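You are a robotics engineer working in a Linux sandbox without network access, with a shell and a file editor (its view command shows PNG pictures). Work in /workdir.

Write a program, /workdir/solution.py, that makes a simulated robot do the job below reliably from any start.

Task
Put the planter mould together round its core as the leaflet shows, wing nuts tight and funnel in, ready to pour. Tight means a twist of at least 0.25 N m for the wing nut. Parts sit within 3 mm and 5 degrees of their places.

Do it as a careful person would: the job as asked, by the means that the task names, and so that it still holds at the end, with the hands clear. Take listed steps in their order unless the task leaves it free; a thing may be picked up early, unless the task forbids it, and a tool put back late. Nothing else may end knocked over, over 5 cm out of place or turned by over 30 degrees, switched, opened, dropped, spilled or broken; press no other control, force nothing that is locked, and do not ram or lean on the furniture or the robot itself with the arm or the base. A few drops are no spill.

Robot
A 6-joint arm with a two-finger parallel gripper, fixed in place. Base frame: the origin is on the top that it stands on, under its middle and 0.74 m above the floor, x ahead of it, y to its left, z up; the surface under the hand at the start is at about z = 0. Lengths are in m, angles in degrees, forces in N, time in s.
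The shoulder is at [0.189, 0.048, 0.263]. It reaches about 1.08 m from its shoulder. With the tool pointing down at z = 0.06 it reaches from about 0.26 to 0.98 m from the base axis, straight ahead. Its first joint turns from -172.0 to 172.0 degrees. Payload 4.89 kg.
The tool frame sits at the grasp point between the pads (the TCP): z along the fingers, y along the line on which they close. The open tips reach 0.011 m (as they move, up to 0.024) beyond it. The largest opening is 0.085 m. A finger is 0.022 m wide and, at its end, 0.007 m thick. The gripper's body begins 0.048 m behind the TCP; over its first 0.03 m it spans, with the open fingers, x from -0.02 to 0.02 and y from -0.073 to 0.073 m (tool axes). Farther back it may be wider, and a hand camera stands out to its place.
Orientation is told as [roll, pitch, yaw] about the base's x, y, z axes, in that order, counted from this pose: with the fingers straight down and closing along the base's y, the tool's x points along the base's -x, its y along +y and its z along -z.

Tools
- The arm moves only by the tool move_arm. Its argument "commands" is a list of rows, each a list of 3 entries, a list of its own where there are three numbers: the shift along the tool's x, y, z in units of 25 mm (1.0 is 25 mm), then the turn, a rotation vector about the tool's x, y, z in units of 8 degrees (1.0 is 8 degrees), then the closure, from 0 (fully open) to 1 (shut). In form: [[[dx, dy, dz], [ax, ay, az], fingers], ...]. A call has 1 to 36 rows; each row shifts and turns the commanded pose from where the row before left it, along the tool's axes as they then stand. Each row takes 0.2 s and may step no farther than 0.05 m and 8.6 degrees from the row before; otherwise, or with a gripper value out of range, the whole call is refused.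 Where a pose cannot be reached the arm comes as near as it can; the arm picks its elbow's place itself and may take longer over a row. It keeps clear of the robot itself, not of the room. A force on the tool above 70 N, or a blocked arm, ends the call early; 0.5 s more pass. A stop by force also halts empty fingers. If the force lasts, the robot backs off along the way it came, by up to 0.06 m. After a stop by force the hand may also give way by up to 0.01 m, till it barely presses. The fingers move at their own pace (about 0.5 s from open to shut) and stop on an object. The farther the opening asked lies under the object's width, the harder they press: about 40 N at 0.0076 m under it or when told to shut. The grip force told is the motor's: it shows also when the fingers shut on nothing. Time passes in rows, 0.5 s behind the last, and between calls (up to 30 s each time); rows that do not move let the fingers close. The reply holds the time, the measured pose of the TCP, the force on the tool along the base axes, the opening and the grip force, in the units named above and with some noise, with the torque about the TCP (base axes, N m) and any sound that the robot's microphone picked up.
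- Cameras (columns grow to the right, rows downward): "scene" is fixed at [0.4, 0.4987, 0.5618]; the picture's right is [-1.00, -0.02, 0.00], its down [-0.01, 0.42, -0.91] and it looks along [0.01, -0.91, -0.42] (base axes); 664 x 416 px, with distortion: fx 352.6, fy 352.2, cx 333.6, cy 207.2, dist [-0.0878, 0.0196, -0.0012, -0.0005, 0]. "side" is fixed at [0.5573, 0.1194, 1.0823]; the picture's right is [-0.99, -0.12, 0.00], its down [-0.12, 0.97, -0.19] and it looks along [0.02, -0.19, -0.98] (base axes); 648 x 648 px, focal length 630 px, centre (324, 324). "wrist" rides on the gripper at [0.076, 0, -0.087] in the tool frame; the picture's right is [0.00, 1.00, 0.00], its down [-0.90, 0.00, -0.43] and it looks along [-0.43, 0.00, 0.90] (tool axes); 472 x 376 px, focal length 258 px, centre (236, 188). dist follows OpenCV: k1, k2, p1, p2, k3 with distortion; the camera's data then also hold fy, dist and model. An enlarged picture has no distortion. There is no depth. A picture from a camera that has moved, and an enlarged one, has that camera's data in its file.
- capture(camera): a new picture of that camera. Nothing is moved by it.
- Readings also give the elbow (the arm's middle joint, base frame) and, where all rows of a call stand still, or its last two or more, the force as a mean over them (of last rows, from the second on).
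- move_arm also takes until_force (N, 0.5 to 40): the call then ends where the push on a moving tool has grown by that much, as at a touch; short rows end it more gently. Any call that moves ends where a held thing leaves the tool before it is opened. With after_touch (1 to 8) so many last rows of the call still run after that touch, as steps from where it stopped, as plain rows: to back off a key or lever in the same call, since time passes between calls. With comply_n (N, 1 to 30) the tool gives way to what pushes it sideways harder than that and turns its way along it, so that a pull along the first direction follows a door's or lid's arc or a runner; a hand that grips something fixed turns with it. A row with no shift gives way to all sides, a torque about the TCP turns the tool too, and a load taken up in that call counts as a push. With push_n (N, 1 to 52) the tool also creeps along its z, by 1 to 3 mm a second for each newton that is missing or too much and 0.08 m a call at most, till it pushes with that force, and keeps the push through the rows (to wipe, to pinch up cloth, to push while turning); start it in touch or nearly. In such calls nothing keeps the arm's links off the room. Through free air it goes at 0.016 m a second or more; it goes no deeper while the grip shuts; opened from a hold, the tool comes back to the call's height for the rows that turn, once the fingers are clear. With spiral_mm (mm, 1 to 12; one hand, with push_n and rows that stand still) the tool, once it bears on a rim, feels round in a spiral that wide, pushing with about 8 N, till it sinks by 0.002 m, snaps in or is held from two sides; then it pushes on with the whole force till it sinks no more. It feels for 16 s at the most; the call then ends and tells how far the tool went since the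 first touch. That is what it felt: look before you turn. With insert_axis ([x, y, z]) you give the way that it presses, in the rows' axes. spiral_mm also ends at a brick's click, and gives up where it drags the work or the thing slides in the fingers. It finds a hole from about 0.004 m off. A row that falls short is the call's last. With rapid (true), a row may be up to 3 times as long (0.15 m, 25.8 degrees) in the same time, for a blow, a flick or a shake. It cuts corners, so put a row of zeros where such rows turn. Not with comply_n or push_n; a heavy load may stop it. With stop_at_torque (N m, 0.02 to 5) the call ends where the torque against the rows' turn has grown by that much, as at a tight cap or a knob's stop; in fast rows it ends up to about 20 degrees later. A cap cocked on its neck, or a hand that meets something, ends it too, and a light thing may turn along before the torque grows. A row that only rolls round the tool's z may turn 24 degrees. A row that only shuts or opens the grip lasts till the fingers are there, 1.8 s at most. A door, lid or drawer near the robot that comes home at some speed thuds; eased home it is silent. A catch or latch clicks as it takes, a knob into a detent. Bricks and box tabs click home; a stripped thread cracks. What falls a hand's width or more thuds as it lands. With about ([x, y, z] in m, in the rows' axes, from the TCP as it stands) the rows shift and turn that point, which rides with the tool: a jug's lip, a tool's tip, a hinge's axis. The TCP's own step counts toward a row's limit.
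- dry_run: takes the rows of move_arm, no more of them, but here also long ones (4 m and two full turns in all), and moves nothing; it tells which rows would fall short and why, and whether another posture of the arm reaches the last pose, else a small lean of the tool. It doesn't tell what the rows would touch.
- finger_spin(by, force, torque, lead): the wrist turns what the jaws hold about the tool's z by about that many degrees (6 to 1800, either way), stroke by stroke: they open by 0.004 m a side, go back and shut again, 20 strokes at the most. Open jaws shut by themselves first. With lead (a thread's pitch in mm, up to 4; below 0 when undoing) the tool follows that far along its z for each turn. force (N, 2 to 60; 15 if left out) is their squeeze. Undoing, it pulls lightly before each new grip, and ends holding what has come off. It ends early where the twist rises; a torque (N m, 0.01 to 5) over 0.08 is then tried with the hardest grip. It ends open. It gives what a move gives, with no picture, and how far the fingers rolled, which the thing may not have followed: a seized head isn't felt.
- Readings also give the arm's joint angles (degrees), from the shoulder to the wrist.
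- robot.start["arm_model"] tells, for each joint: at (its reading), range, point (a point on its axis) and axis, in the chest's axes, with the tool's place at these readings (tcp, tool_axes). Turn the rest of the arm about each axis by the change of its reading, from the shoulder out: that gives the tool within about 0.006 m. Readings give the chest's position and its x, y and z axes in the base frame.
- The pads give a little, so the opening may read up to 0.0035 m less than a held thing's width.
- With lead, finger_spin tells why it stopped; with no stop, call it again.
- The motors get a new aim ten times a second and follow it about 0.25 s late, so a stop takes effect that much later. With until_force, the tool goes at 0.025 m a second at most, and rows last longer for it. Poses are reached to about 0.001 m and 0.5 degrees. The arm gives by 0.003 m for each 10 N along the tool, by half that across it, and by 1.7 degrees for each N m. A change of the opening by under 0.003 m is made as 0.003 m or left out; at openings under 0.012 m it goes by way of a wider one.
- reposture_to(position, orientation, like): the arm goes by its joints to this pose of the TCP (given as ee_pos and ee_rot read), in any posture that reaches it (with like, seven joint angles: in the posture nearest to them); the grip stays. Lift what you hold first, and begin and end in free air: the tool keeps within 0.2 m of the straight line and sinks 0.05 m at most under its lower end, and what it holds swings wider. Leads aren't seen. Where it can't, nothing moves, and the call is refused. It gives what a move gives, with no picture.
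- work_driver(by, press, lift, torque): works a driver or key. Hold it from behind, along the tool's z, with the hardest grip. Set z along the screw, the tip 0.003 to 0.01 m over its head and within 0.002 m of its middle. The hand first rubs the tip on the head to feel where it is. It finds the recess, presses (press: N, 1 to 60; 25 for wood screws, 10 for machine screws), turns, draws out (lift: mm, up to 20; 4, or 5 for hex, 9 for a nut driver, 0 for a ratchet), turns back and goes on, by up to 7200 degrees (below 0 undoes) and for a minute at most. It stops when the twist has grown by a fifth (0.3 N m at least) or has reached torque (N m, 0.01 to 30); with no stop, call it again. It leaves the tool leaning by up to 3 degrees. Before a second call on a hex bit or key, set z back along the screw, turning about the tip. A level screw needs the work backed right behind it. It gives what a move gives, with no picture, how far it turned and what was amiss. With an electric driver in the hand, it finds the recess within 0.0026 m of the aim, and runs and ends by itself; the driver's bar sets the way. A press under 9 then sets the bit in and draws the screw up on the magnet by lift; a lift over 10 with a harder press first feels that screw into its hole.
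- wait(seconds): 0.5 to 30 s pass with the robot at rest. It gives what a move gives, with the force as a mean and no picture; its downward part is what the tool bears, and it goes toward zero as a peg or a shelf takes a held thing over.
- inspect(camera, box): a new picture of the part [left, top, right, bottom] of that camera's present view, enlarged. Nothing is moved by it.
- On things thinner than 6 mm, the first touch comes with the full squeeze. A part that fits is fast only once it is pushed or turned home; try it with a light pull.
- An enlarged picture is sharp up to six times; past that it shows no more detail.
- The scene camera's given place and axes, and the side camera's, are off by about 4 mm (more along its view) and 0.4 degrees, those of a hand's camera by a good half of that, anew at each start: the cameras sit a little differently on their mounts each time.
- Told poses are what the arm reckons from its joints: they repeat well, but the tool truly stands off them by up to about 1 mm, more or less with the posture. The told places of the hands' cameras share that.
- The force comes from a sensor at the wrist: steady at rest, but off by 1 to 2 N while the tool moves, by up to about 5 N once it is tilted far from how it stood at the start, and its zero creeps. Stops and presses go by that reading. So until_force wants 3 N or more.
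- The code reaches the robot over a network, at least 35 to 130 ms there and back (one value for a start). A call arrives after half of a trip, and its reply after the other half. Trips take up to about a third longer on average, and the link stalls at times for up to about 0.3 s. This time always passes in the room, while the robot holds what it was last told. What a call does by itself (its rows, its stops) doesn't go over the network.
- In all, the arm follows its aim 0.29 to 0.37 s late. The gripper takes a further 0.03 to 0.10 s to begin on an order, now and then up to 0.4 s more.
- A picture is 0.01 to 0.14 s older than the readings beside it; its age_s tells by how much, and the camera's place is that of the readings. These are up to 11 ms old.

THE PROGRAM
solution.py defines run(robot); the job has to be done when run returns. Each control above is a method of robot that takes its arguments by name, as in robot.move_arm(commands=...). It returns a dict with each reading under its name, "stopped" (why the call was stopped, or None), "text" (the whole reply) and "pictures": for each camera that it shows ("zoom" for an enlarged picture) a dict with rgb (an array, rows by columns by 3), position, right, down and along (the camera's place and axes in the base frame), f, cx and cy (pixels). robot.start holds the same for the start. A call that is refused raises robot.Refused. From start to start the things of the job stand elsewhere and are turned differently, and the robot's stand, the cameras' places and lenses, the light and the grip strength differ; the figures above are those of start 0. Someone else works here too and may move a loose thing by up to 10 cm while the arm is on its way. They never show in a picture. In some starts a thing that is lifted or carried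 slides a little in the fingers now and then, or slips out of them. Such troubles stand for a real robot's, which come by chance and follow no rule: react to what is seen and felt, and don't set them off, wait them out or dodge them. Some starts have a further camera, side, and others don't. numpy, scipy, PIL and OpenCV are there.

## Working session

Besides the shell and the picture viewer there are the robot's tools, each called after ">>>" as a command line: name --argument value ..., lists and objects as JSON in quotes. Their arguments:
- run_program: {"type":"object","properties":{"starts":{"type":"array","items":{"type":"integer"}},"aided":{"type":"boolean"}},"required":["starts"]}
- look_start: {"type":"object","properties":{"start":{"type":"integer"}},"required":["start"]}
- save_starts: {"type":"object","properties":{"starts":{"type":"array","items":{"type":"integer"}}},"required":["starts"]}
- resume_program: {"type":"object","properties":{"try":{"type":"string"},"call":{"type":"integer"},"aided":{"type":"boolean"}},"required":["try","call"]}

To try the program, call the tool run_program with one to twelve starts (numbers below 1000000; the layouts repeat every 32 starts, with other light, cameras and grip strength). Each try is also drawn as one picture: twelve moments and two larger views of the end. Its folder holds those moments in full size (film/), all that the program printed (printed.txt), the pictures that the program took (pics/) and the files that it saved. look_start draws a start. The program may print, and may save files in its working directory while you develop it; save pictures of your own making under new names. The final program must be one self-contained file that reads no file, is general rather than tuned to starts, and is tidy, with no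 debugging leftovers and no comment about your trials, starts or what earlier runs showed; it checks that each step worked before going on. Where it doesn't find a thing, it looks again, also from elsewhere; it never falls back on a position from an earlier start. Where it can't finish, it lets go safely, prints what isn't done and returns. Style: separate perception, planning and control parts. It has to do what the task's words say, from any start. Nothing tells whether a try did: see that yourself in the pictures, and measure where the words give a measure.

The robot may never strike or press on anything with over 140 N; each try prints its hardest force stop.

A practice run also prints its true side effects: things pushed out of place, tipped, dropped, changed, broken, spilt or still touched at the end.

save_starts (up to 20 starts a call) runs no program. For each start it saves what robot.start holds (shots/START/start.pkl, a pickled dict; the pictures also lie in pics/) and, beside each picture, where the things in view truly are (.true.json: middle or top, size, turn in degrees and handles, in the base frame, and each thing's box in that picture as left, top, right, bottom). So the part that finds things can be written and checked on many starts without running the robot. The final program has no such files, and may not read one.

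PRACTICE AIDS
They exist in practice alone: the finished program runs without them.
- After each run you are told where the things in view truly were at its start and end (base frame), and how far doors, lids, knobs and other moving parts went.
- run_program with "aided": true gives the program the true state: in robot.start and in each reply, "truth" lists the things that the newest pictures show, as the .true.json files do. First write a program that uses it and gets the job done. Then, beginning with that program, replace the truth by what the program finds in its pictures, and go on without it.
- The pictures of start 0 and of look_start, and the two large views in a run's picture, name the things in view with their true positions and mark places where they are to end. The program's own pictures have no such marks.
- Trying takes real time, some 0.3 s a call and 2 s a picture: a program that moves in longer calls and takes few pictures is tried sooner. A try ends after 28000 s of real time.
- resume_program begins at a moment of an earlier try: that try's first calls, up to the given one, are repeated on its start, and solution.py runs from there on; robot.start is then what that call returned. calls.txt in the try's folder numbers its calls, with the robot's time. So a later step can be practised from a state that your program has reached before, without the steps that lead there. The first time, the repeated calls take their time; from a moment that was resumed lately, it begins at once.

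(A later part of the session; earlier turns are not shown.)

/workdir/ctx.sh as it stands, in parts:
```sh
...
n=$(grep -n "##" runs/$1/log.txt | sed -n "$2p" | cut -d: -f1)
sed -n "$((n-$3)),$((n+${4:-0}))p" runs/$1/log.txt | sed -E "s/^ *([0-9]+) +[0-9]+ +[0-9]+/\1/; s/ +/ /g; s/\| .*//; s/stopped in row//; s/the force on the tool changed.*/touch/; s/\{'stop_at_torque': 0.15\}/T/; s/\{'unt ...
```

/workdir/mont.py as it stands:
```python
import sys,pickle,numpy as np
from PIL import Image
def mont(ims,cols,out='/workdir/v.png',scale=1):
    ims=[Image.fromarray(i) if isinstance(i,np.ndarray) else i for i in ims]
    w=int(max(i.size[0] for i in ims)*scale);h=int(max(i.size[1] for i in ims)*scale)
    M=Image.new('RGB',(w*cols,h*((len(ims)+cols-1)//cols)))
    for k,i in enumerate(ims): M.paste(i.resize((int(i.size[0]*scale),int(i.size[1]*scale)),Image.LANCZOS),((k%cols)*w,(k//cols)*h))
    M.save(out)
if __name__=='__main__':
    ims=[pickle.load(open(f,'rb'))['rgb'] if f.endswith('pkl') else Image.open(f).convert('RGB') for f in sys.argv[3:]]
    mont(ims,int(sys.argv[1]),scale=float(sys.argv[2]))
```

>>> run_program --starts '[26,27,28,29,30,31,0,1,19,4,9,12]' --aided true

```text
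start 26: the program ran to its end; ended at 635 s after 445 calls; force stops 0; side effects: pm side2 was dropped, not set down; pm side1 was dropped, not set down; pm side0 was dropped, not set down; picture: runs/022_start26/film.png
truly, at the start (base frame, m): clamping plate middle [0.178, -0.528, 0.066], turned 15.0 degrees; foot piece middle [0.061, -0.321, 0.017], turned -112.0 degrees; core middle [0.204, -0.2, 0.03], turned -26.0 degrees; side piece middle [0.245, -0.777, 0.033], turned -74.0 degrees; side piece middle [0.409, -0.8, 0.033], turned 104.0 degrees; side piece middle [-0.002, -0.8, 0.033], turned -82.0 degrees; side piece middle [0.161, -0.716, 0.033], turned -160.0 degrees; collar middle [0.223, -0.325, 0.017], turned -113.0 degrees; clamp bar middle [0.365, -0.524, 0.007], turned -100.0 degrees; sprue funnel middle [0.436, -0.25, 0.024], turned 13.0 degrees; wing nut middle [0.383, -0.881, 0.008], turned 96.0 degrees; wing nut middle [0.156, -0.929, 0.008], turned -21.0 degrees
truly, at the end (base frame, m): clamping plate middle [0.178, -0.528, 0.066], turned 15.0 degrees; foot piece middle [0.177, -0.527, 0.034], turned -76.0 degrees; core middle [0.178, -0.528, 0.069], turned 34.0 degrees; side piece middle [0.314, -0.553, 0.023], turned 174.0 degrees; side piece middle [0.194, -0.499, 0.058], turned 15.0 degrees; side piece middle [0.206, -0.546, 0.058], turned -77.0 degrees; side piece middle [0.161, -0.556, 0.058], turned -166.0 degrees; collar middle [0.223, -0.325, 0.017], turned -113.0 degrees; clamp bar middle [0.368, -0.523, 0.007], turned -99.0 degrees; sprue funnel middle [0.436, -0.25, 0.024], turned 13.0 degrees; wing nut middle [0.383, -0.881, 0.008], turned 96.0 degrees; wing nut middle [0.156, -0.929, 0.008], turned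 -21.0 degrees
Stopped: a side piece was not found. Not in place: side piece, collar, clamp bar, wing nut, wing nut, funnel.

start 27: the program ran to its end; ended at 964 s after 614 calls; force stops 0; side effects: none; picture: runs/022_start27/film.png
truly, at the start (base frame, m): clamping plate middle [0.508, -0.08, 0.066], turned 112.0 degrees; foot piece middle [0.701, -0.235, 0.017], turned 177.0 degrees; core middle [0.92, -0.288, 0.03], turned -4.0 degrees; side piece middle [0.216, -0.471, 0.033], turned 54.0 degrees; side piece middle [0.32, -0.28, 0.033], turned 138.0 degrees; side piece middle [0.211, -0.25, 0.033], turned 94.0 degrees; side piece middle [0.296, -0.377, 0.033], turned -138.0 degrees; collar middle [0.663, -0.354, 0.017], turned 87.0 degrees; clamp bar middle [0.475, -0.334, 0.007], turned -177.0 degrees; sprue funnel middle [0.74, -0.118, 0.024], turned 144.0 degrees; wing nut middle [0.121, -0.392, 0.008], turned -103.0 degrees; wing nut middle [0.187, -0.35, 0.008], turned -9.0 degrees
truly, at the end (base frame, m): clamping plate middle [0.508, -0.08, 0.066], turned 112.0 degrees; foot piece middle [0.508, -0.08, 0.034], turned -158.0 degrees; core middle [0.508, -0.08, 0.069], turned -13.0 degrees; side piece middle [0.521, -0.049, 0.058], turned 22.0 degrees; side piece middle [0.478, -0.067, 0.058], turned 111.0 degrees; side piece middle [0.495, -0.109, 0.058], turned -158.0 degrees; side piece middle [0.538, -0.093, 0.058], turned -68.0 degrees; collar middle [0.509, -0.08, 0.09], turned 94.0 degrees; clamp bar middle [0.508, -0.08, 0.115], turned -68.0 degrees; sprue funnel middle [0.74, -0.118, 0.024], turned 144.0 degrees; wing nut middle [0.538, -0.155, 0.133], turned 127.0 degrees; wing nut middle [0.491, -0.153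, 0.034], turned 63.0 degrees
Stopped: a wing nut was not found. Not in place: wing nut, funnel.

start 28: the program ran to its end; ended at 653 s after 416 calls; force stops 0; side effects: none; picture: runs/022_start28/film.png
truly, at the start (base frame, m): clamping plate middle [0.526, 0.149, 0.066], turned 94.0 degrees; foot piece middle [0.354, 0.181, 0.017], turned 20.0 degrees; core middle [0.159, 0.183, 0.03], turned -70.0 degrees; side piece middle [0.905, 0.332, 0.033], turned 54.0 degrees; side piece middle [0.697, 0.136, 0.033], turned 82.0 degrees; side piece middle [0.941, 0.173, 0.033], turned -175.0 degrees; side piece middle [0.799, 0.178, 0.033], turned 36.0 degrees; collar middle [0.356, 0.363, 0.017], turned 170.0 degrees; clamp bar middle [0.558, 0.374, 0.007], turned 10.0 degrees; sprue funnel middle [0.122, 0.399, 0.024], turned 82.0 degrees; wing nut middle [0.791, 0.274, 0.008], turned -173.0 degrees; wing nut middle [0.769, 0.1, 0.008], turned -1.0 degrees; funnel rest middle [0.215, 0.31, 0.012], turned 0.0 degrees
truly, at the end (base frame, m): clamping plate middle [0.526, 0.149, 0.066], turned 94.0 degrees; foot piece middle [0.526, 0.15, 0.034], turned 4.0 degrees; core middle [0.526, 0.15, 0.069], turned -62.0 degrees; side piece middle [0.552, 0.129, 0.058], turned -85.0 degrees; side piece middle [0.502, 0.171, 0.058], turned 93.0 degrees; side piece middle [0.504, 0.125, 0.058], turned -176.0 degrees; side piece middle [0.421, 0.069, 0.013], turned -173.0 degrees; collar middle [0.356, 0.363, 0.017], turned 170.0 degrees; clamp bar middle [0.558, 0.374, 0.007], turned 10.0 degrees; sprue funnel middle [0.122, 0.399, 0.024], turned 82.0 degrees; wing nut middle [0.791, 0.274, 0.008], turned -173.0 degrees; wing nut middle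 [0.769, 0.1, 0.008], turned -1.0 degrees
Stopped: too many attempts failed. Not in place: side piece, collar, clamp bar, wing nut, wing nut, funnel.

start 29: the program ran to its end; ended at 72 s after 42 calls; force stops 0; side effects: none; picture: runs/022_start29/film.png
truly, at the start (base frame, m): clamping plate middle [0.554, -0.052, 0.066], turned -166.0 degrees; foot piece middle [0.809, -0.156, 0.017], turned -165.0 degrees; core middle [0.911, -0.167, 0.03], turned 94.0 degrees; side piece middle [0.249, -0.236, 0.033], turned -147.0 degrees; side piece middle [0.359, -0.068, 0.033], turned -21.0 degrees; side piece middle [0.445, -0.213, 0.033], turned 107.0 degrees; side piece middle [0.24, -0.427, 0.033], turned 46.0 degrees; collar middle [0.742, -0.335, 0.017], turned 176.0 degrees; clamp bar middle [0.487, -0.318, 0.007], turned -179.0 degrees; sprue funnel middle [1.014, -0.238, 0.024], turned 161.0 degrees; wing nut middle [0.275, -0.332, 0.008], turned -140.0 degrees; wing nut middle [0.37, -0.371, 0.008], turned -4.0 degrees; leaflet middle [0.578, -0.521, 0.133], turned -174.0 degrees
truly, at the end (base frame, m): clamping plate middle [0.554, -0.052, 0.066], turned -166.0 degrees; foot piece middle [0.809, -0.156, 0.017], turned -165.0 degrees; core middle [0.911, -0.167, 0.03], turned 94.0 degrees; side piece middle [0.249, -0.236, 0.033], turned -147.0 degrees; side piece middle [0.359, -0.068, 0.033], turned -21.0 degrees; side piece middle [0.445, -0.213, 0.033], turned 107.0 degrees; side piece middle [0.24, -0.427, 0.033], turned 46.0 degrees; collar middle [0.742, -0.335, 0.017], turned 176.0 degrees; clamp bar middle [0.487, -0.318, 0.007], turned -179.0 degrees; sprue funnel middle [1.014, -0.238, 0.024], turned 161.0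 degrees; wing nut middle [0.275, -0.332, 0.008], turned -140.0 degrees; wing nut middle [0.37, -0.371, 0.008], turned -4.0 degrees
Stopped: too many attempts failed. Not in place: foot piece, core, side piece, side piece, side piece, side piece, collar, clamp bar, wing nut, wing nut, funnel.

start 30: the program ran to its end; ended at 435 s after 262 calls; force stops 0; side effects: none; picture: runs/022_start30/film.png
truly, at the start (base frame, m): clamping plate middle [0.182, -0.535, 0.066], turned 11.0 degrees; foot piece middle [0.241, -0.26, 0.017], turned -98.0 degrees; core middle [0.429, -0.174, 0.03], turned 94.0 degrees; side piece middle [0.085, -0.764, 0.033], turned 119.0 degrees; side piece middle [0.398, -0.871, 0.033], turned 31.0 degrees; side piece middle [0.271, -0.849, 0.033], turned 2.0 degrees; side piece middle [0.315, -0.747, 0.033], turned -46.0 degrees; collar middle [0.367, -0.28, 0.017], turned -83.0 degrees; clamp bar middle [0.383, -0.57, 0.007], turned -94.0 degrees; sprue funnel middle [0.106, -0.36, 0.024], turned -87.0 degrees; wing nut middle [0.514, -0.709, 0.008], turned 41.0 degrees; wing nut middle [0.223, -0.732, 0.008], turned 39.0 degrees; leaflet middle [0.543, -0.451, 0.133], turned -90.0 degrees
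truly, at the end (base frame, m): clamping plate middle [0.182, -0.535, 0.066], turned 11.0 degrees; foot piece middle [0.182, -0.536, 0.034], turned -79.0 degrees; core middle [0.181, -0.536, 0.069], turned 74.0 degrees; side piece middle [0.2, -0.508, 0.058], turned 9.0 degrees; side piece middle [0.208, -0.554, 0.058], turned -80.0 degrees; side piece middle [0.163, -0.562, 0.058], turned -169.0 degrees; side piece middle [0.153, -0.516, 0.058], turned 101.0 degrees; collar middle [0.233, -0.696, 0.026], turned 111.0 degrees; clamp bar middle [0.383, -0.57, 0.007], turned -94.0 degrees; sprue funnel middle [0.106, -0.36, 0.024], turned -87.0 degrees; wing nut middle [0.514, -0.709, 0.008], turned 41.0 degrees; wing nut middle [0.228, -0.736, 0.008], turned -153.0 degrees
Stopped: too many attempts failed. Not in place: collar, clamp bar, wing nut, wing nut, funnel.

start 31: the program ran to its end; ended at 997 s after 625 calls; force stops 0; side effects: none; picture: runs/022_start31/film.png
truly, at the start (base frame, m): clamping plate middle [0.54, -0.085, 0.066], turned 77.0 degrees; foot piece middle [0.757, -0.164, 0.017], turned 174.0 degrees; core middle [0.95, -0.279, 0.03], turned -6.0 degrees; side piece middle [0.314, -0.432, 0.033], turned 133.0 degrees; side piece middle [0.238, -0.395, 0.033], turned 96.0 degrees; side piece middle [0.336, -0.301, 0.033], turned -5.0 degrees; side piece middle [0.324, -0.212, 0.033], turned -10.0 degrees; collar middle [0.769, -0.333, 0.017], turned -179.0 degrees; clamp bar middle [0.604, -0.284, 0.007], turned 162.0 degrees; sprue funnel middle [0.943, -0.127, 0.024], turned 41.0 degrees; wing nut middle [0.4, -0.35, 0.008], turned -53.0 degrees; wing nut middle [0.243, -0.144, 0.008], turned 23.0 degrees
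truly, at the end (base frame, m): clamping plate middle [0.54, -0.086, 0.066], turned 77.0 degrees; foot piece middle [0.539, -0.085, 0.034], turned 167.0 degrees; core middle [0.539, -0.085, 0.069], turned 24.0 degrees; side piece middle [0.557, -0.113, 0.058], turned -103.0 degrees; side piece middle [0.567, -0.068, 0.058], turned -13.0 degrees; side piece middle [0.51, -0.102, 0.058], turned 166.0 degrees; side piece middle [0.522, -0.057, 0.058], turned 77.0 degrees; collar middle [0.539, -0.085, 0.09], turned 169.0 degrees; clamp bar middle [0.539, -0.086, 0.115], turned -103.0 degrees; sprue funnel middle [0.943, -0.127, 0.024], turned 41.0 degrees; wing nut middle [0.521, -0.164, 0.133], turned -171.0 degrees; wing nut middle [0.502, -0.033, 0.037], turned 61.0 degrees
Stopped: a wing nut was not found. Not in place: wing nut, funnel.

start 0: the program ran to its end; ended at 433 s after 270 calls; force stops 0; side effects: pm side2 was dropped, not set down; pm side3 was dropped, not set down; picture: runs/022_start0/film.png
truly, at the start (base frame, m): clamping plate middle [0.614, -0.204, 0.066], turned 82.0 degrees; foot piece middle [0.791, -0.193, 0.017], turned -179.0 degrees; core middle [0.866, -0.092, 0.03], turned -7.0 degrees; side piece middle [0.342, -0.252, 0.033], turned 16.0 degrees; side piece middle [0.211, -0.025, 0.033], turned 162.0 degrees; side piece middle [0.448, -0.378, 0.033], turned 126.0 degrees; side piece middle [0.426, 0.017, 0.033], turned 2.0 degrees; collar middle [0.789, -0.344, 0.017], turned -177.0 degrees; clamp bar middle [0.218, -0.342, 0.007], turned 57.0 degrees; sprue funnel middle [0.911, -0.227, 0.024], turned 151.0 degrees; wing nut middle [0.484, -0.116, 0.008], turned -96.0 degrees; wing nut middle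 [0.429, -0.289, 0.008], turned -22.0 degrees; leaflet middle [0.554, -0.532, 0.133], turned -178.0 degrees; plaster planter middle [0.13, -0.55, 0.026], turned 180.0 degrees
truly, at the end (base frame, m): clamping plate middle [0.614, -0.204, 0.066], turned 82.0 degrees; foot piece middle [0.614, -0.205, 0.034], turned 172.0 degrees; core middle [0.614, -0.205, 0.069], turned -42.0 degrees; side piece middle [0.342, -0.252, 0.033], turned 16.0 degrees; side piece middle [0.211, -0.025, 0.033], turned 162.0 degrees; side piece middle [0.531, -0.14, 0.022], turned -16.0 degrees; side piece middle [0.594, -0.178, 0.058], turned 82.0 degrees; collar middle [0.789, -0.344, 0.017], turned -177.0 degrees; clamp bar middle [0.218, -0.342, 0.007], turned 57.0 degrees; sprue funnel middle [0.911, -0.227, 0.024], turned 151.0 degrees; wing nut middle [0.484, -0.116, 0.008], turned -96.0 degrees; wing nut middle [0.429, -0.289, 0.008], turned -22.0 degrees
Stopped: too many attempts failed. Not in place: side piece, side piece, side piece, side piece, collar, clamp bar, wing nut, wing nut, funnel.

start 1: the program ran to its end; ended at 410 s after 273 calls; force stops 1, the hardest at 70 N; side effects: none; picture: runs/022_start1/film.png
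truly, at the start (base frame, m): clamping plate middle [0.476, -0.236, 0.066], turned -120.0 degrees; foot piece middle [0.309, -0.039, 0.017], turned -30.0 degrees; core middle [0.328, 0.212, 0.03], turned -27.0 degrees; side piece middle [0.524, -0.454, 0.033], turned 57.0 degrees; side piece middle [0.873, -0.441, 0.033], turned -158.0 degrees; side piece middle [0.619, -0.402, 0.033], turned 164.0 degrees; side piece middle [0.847, -0.225, 0.033], turned -11.0 degrees; collar middle [0.478, 0.052, 0.017], turned -65.0 degrees; clamp bar middle [0.72, -0.237, 0.007], turned 141.0 degrees; sprue funnel middle [0.437, 0.247, 0.024], turned 99.0 degrees; wing nut middle [0.711, -0.342, 0.008], turned 169.0 degrees; wing nut middle [0.747, -0.46, 0.008], turned 102.0 degrees; leaflet middle [0.728, 0.085, 0.133], turned -46.0 degrees
truly, at the end (base frame, m): clamping plate middle [0.476, -0.236, 0.066], turned -120.0 degrees; foot piece middle [0.476, -0.236, 0.034], turned 60.0 degrees; core middle [0.476, -0.236, 0.069], turned -88.0 degrees; side piece middle [0.445, -0.244, 0.058], turned 151.0 degrees; side piece middle [0.508, -0.228, 0.058], turned -29.0 degrees; side piece middle [0.468, -0.205, 0.058], turned 59.0 degrees; side piece middle [0.484, -0.268, 0.058], turned -121.0 degrees; collar middle [0.317, -0.165, 0.017], turned -128.0 degrees; clamp bar middle [0.72, -0.237, 0.007], turned 141.0 degrees; sprue funnel middle [0.437, 0.247, 0.024], turned 99.0 degrees; wing nut middle [0.711, -0.342, 0.008], turned 169.0 degrees; wing nut middle [0.747, -0.46, 0.008], turned 102.0 degrees
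Stopped: too many attempts failed. Not in place: collar, clamp bar, wing nut, wing nut, funnel.

start 19: the program ran to its end; ended at 768 s after 498 calls; force stops 1, the hardest at 70 N; side effects: none; picture: runs/022_start19/film.png
truly, at the start (base frame, m): clamping plate middle [0.151, -0.382, 0.066], turned -52.0 degrees; foot piece middle [0.235, -0.18, 0.017], turned -90.0 degrees; core middle [0.286, -0.064, 0.03], turned 86.0 degrees; side piece middle [0.299, -0.661, 0.033], turned -55.0 degrees; side piece middle [0.329, -0.555, 0.033], turned 25.0 degrees; side piece middle [0.425, -0.581, 0.033], turned 141.0 degrees; side piece middle [0.508, -0.648, 0.033], turned 121.0 degrees; collar middle [0.382, -0.221, 0.017], turned -75.0 degrees; clamp bar middle [0.331, -0.403, 0.007], turned -86.0 degrees; sprue funnel middle [0.51, -0.078, 0.024], turned 50.0 degrees; wing nut middle [0.35, -0.755, 0.008], turned 57.0 degrees; wing nut middle [0.412, -0.475, 0.008], turned 34.0 degrees; funnel rest middle [0.36, -0.065, 0.012], turned -90.0 degrees; leaflet middle [0.581, -0.371, 0.133], turned -89.0 degrees
truly, at the end (base frame, m): clamping plate middle [0.151, -0.382, 0.066], turned -52.0 degrees; foot piece middle [0.151, -0.381, 0.034], turned -52.0 degrees; core middle [0.151, -0.381, 0.069], turned 34.0 degrees; side piece middle [0.183, -0.472, 0.054], turned -142.0 degrees; side piece middle [0.118, -0.377, 0.058], turned 126.0 degrees; side piece middle [0.145, -0.415, 0.058], turned -144.0 degrees; side piece middle [0.185, -0.385, 0.058], turned -50.0 degrees; collar middle [0.382, -0.221, 0.017], turned -75.0 degrees; clamp bar middle [0.331, -0.403, 0.007], turned -86.0 degrees; sprue funnel middle [0.51,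 -0.078, 0.024], turned 50.0 degrees; wing nut middle [0.35, -0.755, 0.008], turned 57.0 degrees; wing nut middle [0.412, -0.475, 0.008], turned 34.0 degrees
Stopped: a side piece was not found. Not in place: side piece, collar, clamp bar, wing nut, wing nut, funnel.

start 4: the program ran to its end; ended at 1792 s after 1042 calls; force stops 0; side effects: pm side2 was dropped, not set down; pm side0 was dropped, not set down; pm side1 was dropped, not set down; picture: runs/022_start4/film.png
truly, at the start (base frame, m): clamping plate middle [0.173, -0.533, 0.066], turned -12.0 degrees; foot piece middle [0.168, -0.322, 0.017], turned -91.0 degrees; core middle [0.168, -0.21, 0.03], turned 82.0 degrees; side piece middle [0.077, -0.864, 0.033], turned -103.0 degrees; side piece middle [0.246, -0.801, 0.033], turned 126.0 degrees; side piece middle [0.358, -0.702, 0.033], turned 45.0 degrees; side piece middle [0.431, -0.86, 0.033], turned 136.0 degrees; collar middle [0.352, -0.35, 0.017], turned -126.0 degrees; clamp bar middle [0.407, -0.553, 0.007], turned -88.0 degrees; sprue funnel middle [0.527, -0.199, 0.024], turned -30.0 degrees; wing nut middle [0.428, -0.777, 0.008], turned -51.0 degrees; wing nut middle [0.026, -0.698, 0.008], turned 129.0 degrees; leaflet middle [0.583, -0.527, 0.133], turned -90.0 degrees; funnel rest middle [0.36, -0.215, 0.012], turned -90.0 degrees
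truly, at the end (base frame, m): clamping plate middle [0.173, -0.532, 0.066], turned -12.0 degrees; foot piece middle [0.173, -0.532, 0.034], turned -102.0 degrees; core middle [0.173, -0.532, 0.069], turned 116.0 degrees; side piece middle [0.155, -0.504, 0.058], turned 79.0 degrees; side piece middle [0.146, -0.55, 0.058], turned 168.0 degrees; side piece middle [0.202, -0.514, 0.058], turned -12.0 degrees; side piece middle [0.191, -0.559, 0.058], turned -102.0 degrees; collar middle [0.174, -0.532, 0.09], turned -139.0 degrees; clamp bar middle [0.173, -0.532, 0.115], turned 169.0 degrees; sprue funnel middle [0.155, -0.531, 0.136], turned -105.0 degrees; wing nut middle [0.252, -0.548, 0.133], turned -179.0 degrees; wing nut middle [0.095, -0.516, 0.133], turned 89.0 degrees
Stopped: a funnel was not found. Not in place: funnel.

start 9: the program ran to its end; ended at 408 s after 244 calls; force stops 0; side effects: none; picture: runs/022_start9/film.png
truly, at the start (base frame, m): clamping plate middle [0.536, -0.125, 0.066], turned -101.0 degrees; foot piece middle [0.755, -0.078, 0.017], turned -139.0 degrees; core middle [0.949, -0.424, 0.03], turned 106.0 degrees; side piece middle [0.389, 0.029, 0.033], turned -111.0 degrees; side piece middle [0.289, -0.112, 0.033], turned 52.0 degrees; side piece middle [0.356, -0.238, 0.033], turned 90.0 degrees; side piece middle [0.288, -0.233, 0.033], turned 68.0 degrees; collar middle [0.758, -0.334, 0.017], turned -65.0 degrees; clamp bar middle [0.566, -0.357, 0.007], turned 13.0 degrees; sprue funnel middle [0.961, -0.175, 0.024], turned 119.0 degrees; wing nut middle [0.133, -0.307, 0.008], turned -158.0 degrees; wing nut middle [0.19, -0.247, 0.008], turned 25.0 degrees; leaflet middle [0.593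, -0.536, 0.133], turned 180.0 degrees
truly, at the end (base frame, m): clamping plate middle [0.536, -0.125, 0.066], turned -101.0 degrees; foot piece middle [0.536, -0.125, 0.034], turned 169.0 degrees; core middle [0.536, -0.124, 0.069], turned 64.0 degrees; side piece middle [0.518, -0.097, 0.058], turned 80.0 degrees; side piece middle [0.289, -0.112, 0.033], turned 52.0 degrees; side piece middle [0.356, -0.238, 0.033], turned 90.0 degrees; side piece middle [0.288, -0.233, 0.033], turned 68.0 degrees; collar middle [0.758, -0.334, 0.017], turned -65.0 degrees; clamp bar middle [0.566, -0.357, 0.007], turned 13.0 degrees; sprue funnel middle [0.961, -0.175, 0.024], turned 119.0 degrees; wing nut middle [0.133, -0.307, 0.008], turned -158.0 degrees; wing nut middle [0.19, -0.247, 0.008], turned 25.0 degrees
Stopped: too many attempts failed. Not in place: side piece, side piece, side piece, side piece, collar, clamp bar, wing nut, wing nut, funnel.

start 12: the program ran to its end; ended at 875 s after 527 calls; force stops 0; side effects: none; picture: runs/022_start12/film.png
truly, at the start (base frame, m): clamping plate middle [0.119, -0.576, 0.066], turned 105.0 degrees; foot piece middle [0.151, -0.361, 0.017], turned -88.0 degrees; core middle [0.166, -0.142, 0.03], turned 128.0 degrees; side piece middle [0.157, -0.768, 0.033], turned 13.0 degrees; side piece middle [0.28, -0.779, 0.033], turned 128.0 degrees; side piece middle [0.399, -0.84, 0.033], turned 132.0 degrees; side piece middle [0.057, -0.787, 0.033], turned -96.0 degrees; collar middle [0.283, -0.316, 0.017], turned -97.0 degrees; clamp bar middle [0.308, -0.549, 0.007], turned -100.0 degrees; sprue funnel middle [0.384, -0.136, 0.024], turned -31.0 degrees; wing nut middle [0.268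, -0.701, 0.008], turned -102.0 degrees; wing nut middle [0.115, -0.854, 0.008], turned 170.0 degrees; funnel rest middle [0.31, -0.215, 0.012], turned -90.0 degrees; leaflet middle [0.529, -0.551, 0.133], turned -86.0 degrees
truly, at the end (base frame, m): clamping plate middle [0.119, -0.575, 0.066], turned 105.0 degrees; foot piece middle [0.118, -0.575, 0.034], turned -75.0 degrees; core middle [0.118, -0.576, 0.069], turned 143.0 degrees; side piece middle [0.089, -0.558, 0.058], turned 103.0 degrees; side piece middle [0.147, -0.592, 0.058], turned -75.0 degrees; side piece middle [0.135, -0.547, 0.058], turned 14.0 degrees; side piece middle [0.102, -0.604, 0.058], turned -166.0 degrees; collar middle [0.118, -0.576, 0.09], turned -104.0 degrees; clamp bar middle [0.119, -0.575, 0.115], turned -75.0 degrees; sprue funnel middle [0.119, -0.575, 0.132], turned -90.0 degrees; wing nut middle [0.14, -0.653, 0.133], turned 93.0 degrees; wing nut middle [0.098, -0.498, 0.133], turned 85.0 degrees; leaflet middle [0.529, -0.551, 0.133], turned -86.0 degrees
The mould is assembled, the wing nuts are tight and the funnel is in.
```

```bash
cd /workdir
for s in 26 27 28 29 30 31 0 1 19 4 9 12; do grep -h 'RECORD' runs/022_start$s/log.txt | sed -E "s/^ *([0-9]+) +[0-9]+ +[0-9]+ RECORD/$s \1/; s/\['(o[0-9]+)'[^]]*\]/\1/; s/ piece//; s/\(\(-?2[2-5], -?2[2-5], 5[789]\), [01]\.0\),? ?//g" | cut -c1-130; done; echo; grep -v ' mv ' runs/022_start29/log.txt | cut -c1-140 | tail -22
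```

```text
26 140 side low o062 [((-1, 258, 33), 0), ((-153, 322, 33), 0), ((244, 218, 33), 0), ((23, 24, 58), 0)]
26 168 side high o069 [((-124, 59, 23), 90), ((-153, 322, 33), 0), ((244, 218, 33), 0), ((26, 24, 58), 0)]
26 204 side high o081 [((-124, 59, 23), 90), ((-154, 322, 33), 0), ((-22, 24, 58), 0), ((25, 23, 58), 0)]
26 237 side high o094 [((-124, 59, 23), 90), ((-22, -23, 58), 0), ((-22, 25, 58), 0), ((24, 23, 58), 0)]
27 285 wing nut way o125 [((-146, 477, 8), 97), ((-62, 44, 34), 13)]
27 321 wing nut low o135 [((-82, 1, 141), 0), ((-62, 44, 34), 13)]
28 109 core high o051 [((1, -1, 70), 0)]
28 161 side way o071 [((154, -392, 34), 0), ((24, 21, 59), 0), ((-8, -416, 34), 0), ((13, -167, 14), 90)]
28 212 side high o085 [((154, -392, 34), 0), ((23, 21, 59), 0), ((-8, -416, 34), 0), ((-73, 110, 14), 90)]
30 238 collar high o103 [((21, -169, 26), 168)]
31 263 clamp bar high o117 [((-2, 0, 115), 0)]
31 308 wing nut high o128 [((-82, 0, 141), 0), ((-121, 278, 8), 97)]
31 439 wing nut way o138 [((-82, 1, 133), 0), ((42, 49, 37), 0)]
0 192 side high o087 [((-83, 263, 34), 0), ((125, 423, 34), 0), ((19, 20, 60), 13), ((195, 215, 34), 0)]
0 225 side way o097 [((-83, 263, 34), 0), ((124, 423, 34), 0), ((53, 90, 23), 90), ((195, 215, 34), 0)]
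0 265 side high o113 [((-84, 263, 34), 0), ((123, 424, 34), 0), ((53, 91, 23), 90), ((24, 24, 59), 0)]
1 249 collar high o108 [((-17, 172, 17), 180)]
19 223 side way o096 [((-91, 31, 55), 0), ((24, 23, 59), 0), ((-325, -94, 34), 0), ((-429, -119, 34), 0)]
19 278 side high o117 [((-91, 31, 55), 0), ((24, 24, 59), 0), ((-22, 26, 59), 0), ((-23, -24, 59), 0)]
4 129 side high o064 [((-29, -344, 33), 0), ((124, -249, 33), 0), ((16, 22, 60), 21), ((317, -270, 33), 0)]
4 189 side low o082 [((-29, -343, 33), 0), ((124, -248, 33), 0), ((22, 24, 58), 0), ((317, -269, 33), 0)]
4 233 side high o096 [((-29, -343, 33), 0), ((-169, 58, 13), 90), ((25, 24, 58), 0), ((317, -269, 33), 0)]
4 270 side high o108 [((-24, 24, 57), 0), ((-170, 57, 12), 90), ((25, 24, 57), 0), ((318, -268, 32), 0)]
4 447 clamp bar high o160 [((0, 1, 114), 0)]
4 481 wing nut high o167 [((299, -187, 7), 96), ((-79, 0, 140), 0)]
4 609 wing nut way o177 [((182, 118, 7), 96), ((-80, 1, 132), 0)]
4 774 funnel low o208 [((-18, -2, 136), 57)]
9 123 side low o055 [((21, 21, 61), 18), ((-37, 245, 34), 0), ((-147, 155, 34), 0), ((-156, 223, 34), 0)]
9 156 side low o065 [((27, 25, 62), 15), ((-37, 245, 34), 0), ((-147, 155, 34), 0), ((-156, 222, 34), 0)]
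9 206 side way o079 [((47, 7, 63), 0), ((-37, 245, 34), 0), ((-147, 155, 34), 0), ((-156, 222, 34), 0)]
9 239 side low o089 [((23, 23, 59), 0), ((-37, 245, 34), 0), ((-147, 155, 34), 0), ((-155, 222, 34), 0)]
12 227 collar low o100 [((-1, 2, 90), 0)]
12 259 clamp bar low o107 [((0, 1, 115), 0)]
12 290 wing nut low o114 [((-81, 1, 141), 0), ((-268, 79, 8), 97)]

  40    66   21 ## Trying again: the foot piece is out of sight.
  40    66   21 == ADVANCE foot piece
  40    66   22  see [ 811. -157.   14.] 0.28 False tilt 20
  40    66   22 ## Trying again: the foot piece is out of sight.
  40    66   22 == ADVANCE foot piece
  40    66   22  see [ 811. -157.   14.] 0.28 False tilt 20
  40    66   22 ## Trying again: the foot piece is out of sight.
  40    66   22 == ADVANCE foot piece
  40    66   22  see [ 811. -157.   14.] 0.28 False tilt 20
  40    66   22 ## Trying again: the foot piece is out of sight.
  40    66   22 == ADVANCE foot piece
  40    66   22  see [ 811. -157.   14.] 0.28 False tilt 20
  40    66   22 ## Trying again: the foot piece is out of sight.
  40    66   22 == ADVANCE foot piece
  40    66   22  see [ 811. -157.   14.] 0.28 False tilt 20
  40    66   22 ## Trying again: the foot piece is out of sight.
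  40    66   22 == ADVANCE foot piece
  40    66   22  see [ 811. -157.   14.] 0.28 False tilt 20
  40    66   22 ## Trying again: the foot piece is out of sight.
  40    66   22 ## Stopped: too many attempts failed. Not in place: foot piece, core, side piece, side piece, side piece, side piece, collar
  42    72   23  see [554. -53.  67.] 0.45 True tilt 20
  42    72   23 end
```

```bash
cd /workdir && grep -v ' mv ' runs/022_start29/log.txt | sed -E 's/ +/ /g' | cut -c1-170 | head -42 | grep -v 'rec o.* 0\.[89]'; ls runs/022_start29/*.pkl | grep -E 'route|plan' | head -3; echo; grep -n -B7 -A3 -E 'above 70|70 N' runs/022_start1/log.txt | sed -E 's/ +/ /g' | cut -c1-200 | head -30;  grep -n -B7 -A3 -E 'above 70|70 N' runs/022_start19/log.txt | sed -E 's/ +/ /g' | cut -c1-200 | head -30
```

```text
 0 0 0 focus side piece /workdir/runs/022_start29
 9 11 1 leaflet leaf@472,-648,132 y-86 r0 wall -0.3 0.589 ['o001', 'o002', 'o003', 'o004']
 9 11 2 sweep 0.45 False
 10 15 2 see [ 497. -110. 0.] 0.45 True tilt 0
 12 15 3 fit o006 locate_mould plat 0.97 [ 0.1 0.1 -0.4 0. 0. 0. ]
 13 15 7 rec o007 0.20 core@729,-467,17 y-73 r1 like 0.75
 18 15 13 rec o012 0.17 wing@862,-300,8 y-86 r1 like 0.58
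 20 15 15 observed o015 eye [ 386. -112. 436.] foreign 4161 | clam@488,-317,6 y-179 r0, foot@811,-157,14 y15 r0, side@446,-213,32 y151 r0, side@361,-67,32 y23 r0, wing@37
 21 33 15 see [155. 83. 0.] 0.45 True tilt 20
 22 33 15 observed o016 eye [263. 73. 438.] foreign 2954 | clam@488,-317,6 y-179 r0, foot@811,-157,14 y15 r0, side@446,-213,32 y151 r0, side@361,-67,32 y23 r0, wing@371,-
 23 39 16 see [ 212. -436. 0.] 0.45 True tilt 0
 26 39 17 rec o018 0.18 core@142,-554,17 y25 r1 like 0.71
 27 39 17 rec o019 0.00 none at [ 32. -568.] 
 29 39 19 rec o021 0.48 wing@276,-334,8 y-141 r1 like 0.58
 30 39 19 observed o023 eye [ 114. -387. 435.] foreign 2205 | clam@488,-317,6 y-179 r0, foot@811,-157,14 y15 r0, side@446,-213,32 y151 r0, side@361,-67,32 y23 r0, wing@37
 31 48 19 see [556. -53. 39.] 0.5 True tilt 20
 34 52 20 see [556. -53. 39.] 0.22 True tilt 28
 36 59 20 see [556. -53. 39.] 0.22 True tilt 20
 39 66 21 see [556. -53. 39.] 0.22 True tilt 20
 40 66 21 calib 0.95 [-2.05 -0.49 0.31 0. 0. 0.07] [-0.03 -2.1 -2.29 -2.09 -0.84 -1.34 -1.89]
 40 66 21 align [ 0.19 -0.86 0. ] [ 75.71 0.06 -86.47]
 40 66 21 leaflet leaf@471,-649,132 y-85 r0 wall -0.3 0.590 
 40 66 21 == ADVANCE foot piece
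 40 66 21 see [ 811. -157. 14.] 0.28 False tilt 20
 40 66 21 ## Trying again: the foot piece is out of sight.
 40 66 21 == ADVANCE foot piece
 40 66 21 see [ 811. -157. 14.] 0.28 False tilt 20
 40 66 21 ## Trying again: the foot piece is out of sight.
 40 66 21 == ADVANCE foot piece
 40 66 22 see [ 811. -157. 14.] 0.28 False tilt 20
 40 66 22 ## Trying again: the foot piece is out of sight.
 40 66 22 == ADVANCE foot piece

52- 62 85 25 rec o040 0.00 none at [ 114. -186.] 
53- 62 85 25 observed o041 eye [333. 22. 287.] foreign 523 | coll@475,52,18 y0 r0, clam@717,-238,7 y141 r0, side@521,-456,33 y102 r0, side@616,-404,33 y-151 r0, side@846,-226,33 y35 r0, wing@708,-344,
54- 62 85 25 plan width 50 slant 10 tilt 10>10 final effort 32
55- 64 91 26 fit o042 pick foot 0.89 [0.5 0.7 0.4 0. 0. 0. ]
56- 65 94 26 mv 7 {'until_force': 8} z52.0 off [-0.2 -0.2 -0.1 0.3 -0.2 -0. ] F [0.1 0.8 0. ] Tz 0.01 w64.1 q6 -28 
57- 66 95 26 mv 5 {'until_force': 8} z32.6 off [-0.6 -0. 0.2 0.1 -0.1 -0.1] F [0.2 0.5 0.3] Tz 0.02 w64.1 q6 -27 
58- 67 96 26 mv 1 z33.1 off [-0.9 0.3 0.7 0.4 -0.1 -0. ] F [-1.5 1.2 -0.1] Tz 0.01 w50.1 q6 -28 STOP stopped in row 1: the force on the tool passed its limit at 
59: 67 96 26 TEXT mean force: [-0.21, 0.81, 3.79] / stops so far: 1, the hardest at 70 N / stopped in row 1: the force on the tool passed its limit at 70 N (the readings are from after the stop); the 
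60- 71 103 26 fit o043 held foot 0.90 [-0.3 -0.4 0.5 0.3 -0.1 -0. ]
61- 72 103 26 fit o044 locate_mould plat 0.97 [-0. 0.5 -0. 0. 0. -0. ]
62- 74 105 26 fit o045 held foot 0.90 [ 0. -0. 0.1 -0. 0. 0.1]
50- 53 79 24 rec o036 0.08 wing@131,-48,8 y-4 r3 like 0.51
51- 53 79 24 observed o037 eye [ 293. -217. 285.] foreign 482 | coll@383,-221,17 y0 r0, clam@331,-403,7 y94 r0, side@330,-556,33 y70 r0, side@302,-663,33 y-10 r0, wing@352,-755,8 y57 r1, wing@413,-475
52- 53 79 25 plan width 50 slant 10 tilt 10>10 final effort 35
53- 55 89 25 fit o038 pick foot 0.88 [ 0.5 -0.4 0.2 0. 0. 0.1]
54- 56 91 25 mv 7 {'until_force': 8} z50.7 off [-1.2 0.1 -0.3 0. -0. -0.2] F [0. 0.6 0.4] Tz 0.02 w64.1 q6 -8 
55- 57 93 25 mv 5 {'until_force': 8} z32.0 off [-1.2 0.1 0.3 -0. -0. 0.2] F [0.2 0.4 0.1] Tz 0.01 w64.1 q6 -9 
56- 58 95 25 mv 1 z31.9 off [-1. -0.4 0.2 -0.1 -0.2 0.2] F [ 0.3 -0.4 0. ] Tz 0.00 w49.9 q6 -9 STOP stopped in row 1: the force on the tool passed its limit at 
57: 58 95 25 TEXT mean force: [-0.03, 0.56, 3.98] / stops so far: 1, the hardest at 70 N / stopped in row 1: the force on the tool passed its limit at 70 N (the readings are from after the stop); the 
58- 62 100 25 fit o039 held foot 0.92 [ 0.9 -0.5 0.4 -0.4 -0.5 -0.2]
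59- 63 100 26 fit o040 locate_mould plat 0.96 [ 0.4 0. -0.2 0. 0. 0.1]
60- 65 103 26 fit o041 held foot 0.93 [-0.1 0. 0. 0.1 0.3 -0.1]
```

```bash
cd /workdir && python3 mont.py 4 0.75 runs/022_start29/o00{1,2,3,4}_*.jpg runs/022_start26/o069*.jpg runs/022_start27/o125*.jpg runs/022_start31/o138*.jpg runs/022_start30/o103*.jpg runs/022_start0/o097*.jpg runs/022_start19/o096*.jpg runs/022_start4/o208*.jpg runs/022_start9/o079*.jpg; for s in 1 9 28 30 0; do echo "-- $s"; grep -E '##|DROPPED' runs/022_start$s/log.txt | sed -E 's/ +/ /g; s/Trying again: //' | cut -d' ' -f2,5- | cut -c1-80 | tail -12 | uniq -f1 -c; done
```

```text
-- 1
      1 240 DROPPED collar high
      1 251 ## the collar slipped out of the fingers.
      1 260 ## the collar does not sit in its place.
      6 262 ## there is no way to take the collar.
      1 272 ## Stopped: too many attempts failed. Not in place: collar, clamp bar, wing 
-- 9
      1 114 DROPPED side piece low
      1 125 ## the side piece slipped out of the fingers.
      1 134 ## the side piece does not sit in its place.
      1 147 DROPPED side piece low
      1 158 ## the side piece slipped out of the fingers.
      1 167 ## the side piece does not sit in its place.
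      1 197 DROPPED side piece way
      1 208 ## the side piece slipped out of the fingers.
      1 217 ## the side piece does not sit in its place.
      1 230 DROPPED side piece low
      1 241 ## the side piece slipped out of the fingers.
      1 243 ## Stopped: too many attempts failed. Not in place: side piece, side piece, 
-- 28
      1 270 ## stopped on the way: stopped in row 2: the held thing left the tool; the c
      2 324 ## the side piece slipped out of the fingers.
      8 386 ## there is no way to take the side piece.
      1 415 ## Stopped: too many attempts failed. Not in place: side piece, collar, clam
-- 30
      1 229 DROPPED collar high
      1 240 ## the collar slipped out of the fingers.
      1 249 ## the collar does not sit in its place.
      6 251 ## there is no way to take the collar.
      1 261 ## Stopped: too many attempts failed. Not in place: collar, clamp bar, wing 
-- 0
      1 124 ## stopped on the way: stopped in row 4: the held thing left the tool; the c
      1 183 DROPPED side piece high
      1 194 ## the side piece slipped out of the fingers.
      1 203 ## the side piece does not sit in its place.
      1 216 DROPPED side piece way
      1 227 ## the side piece slipped out of the fingers.
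      1 236 ## the side piece does not sit in its place.
      1 256 DROPPED side piece high
      1 267 ## the side piece slipped out of the fingers.
      1 269 ## Stopped: too many attempts failed. Not in place: side piece, side piece, 
```

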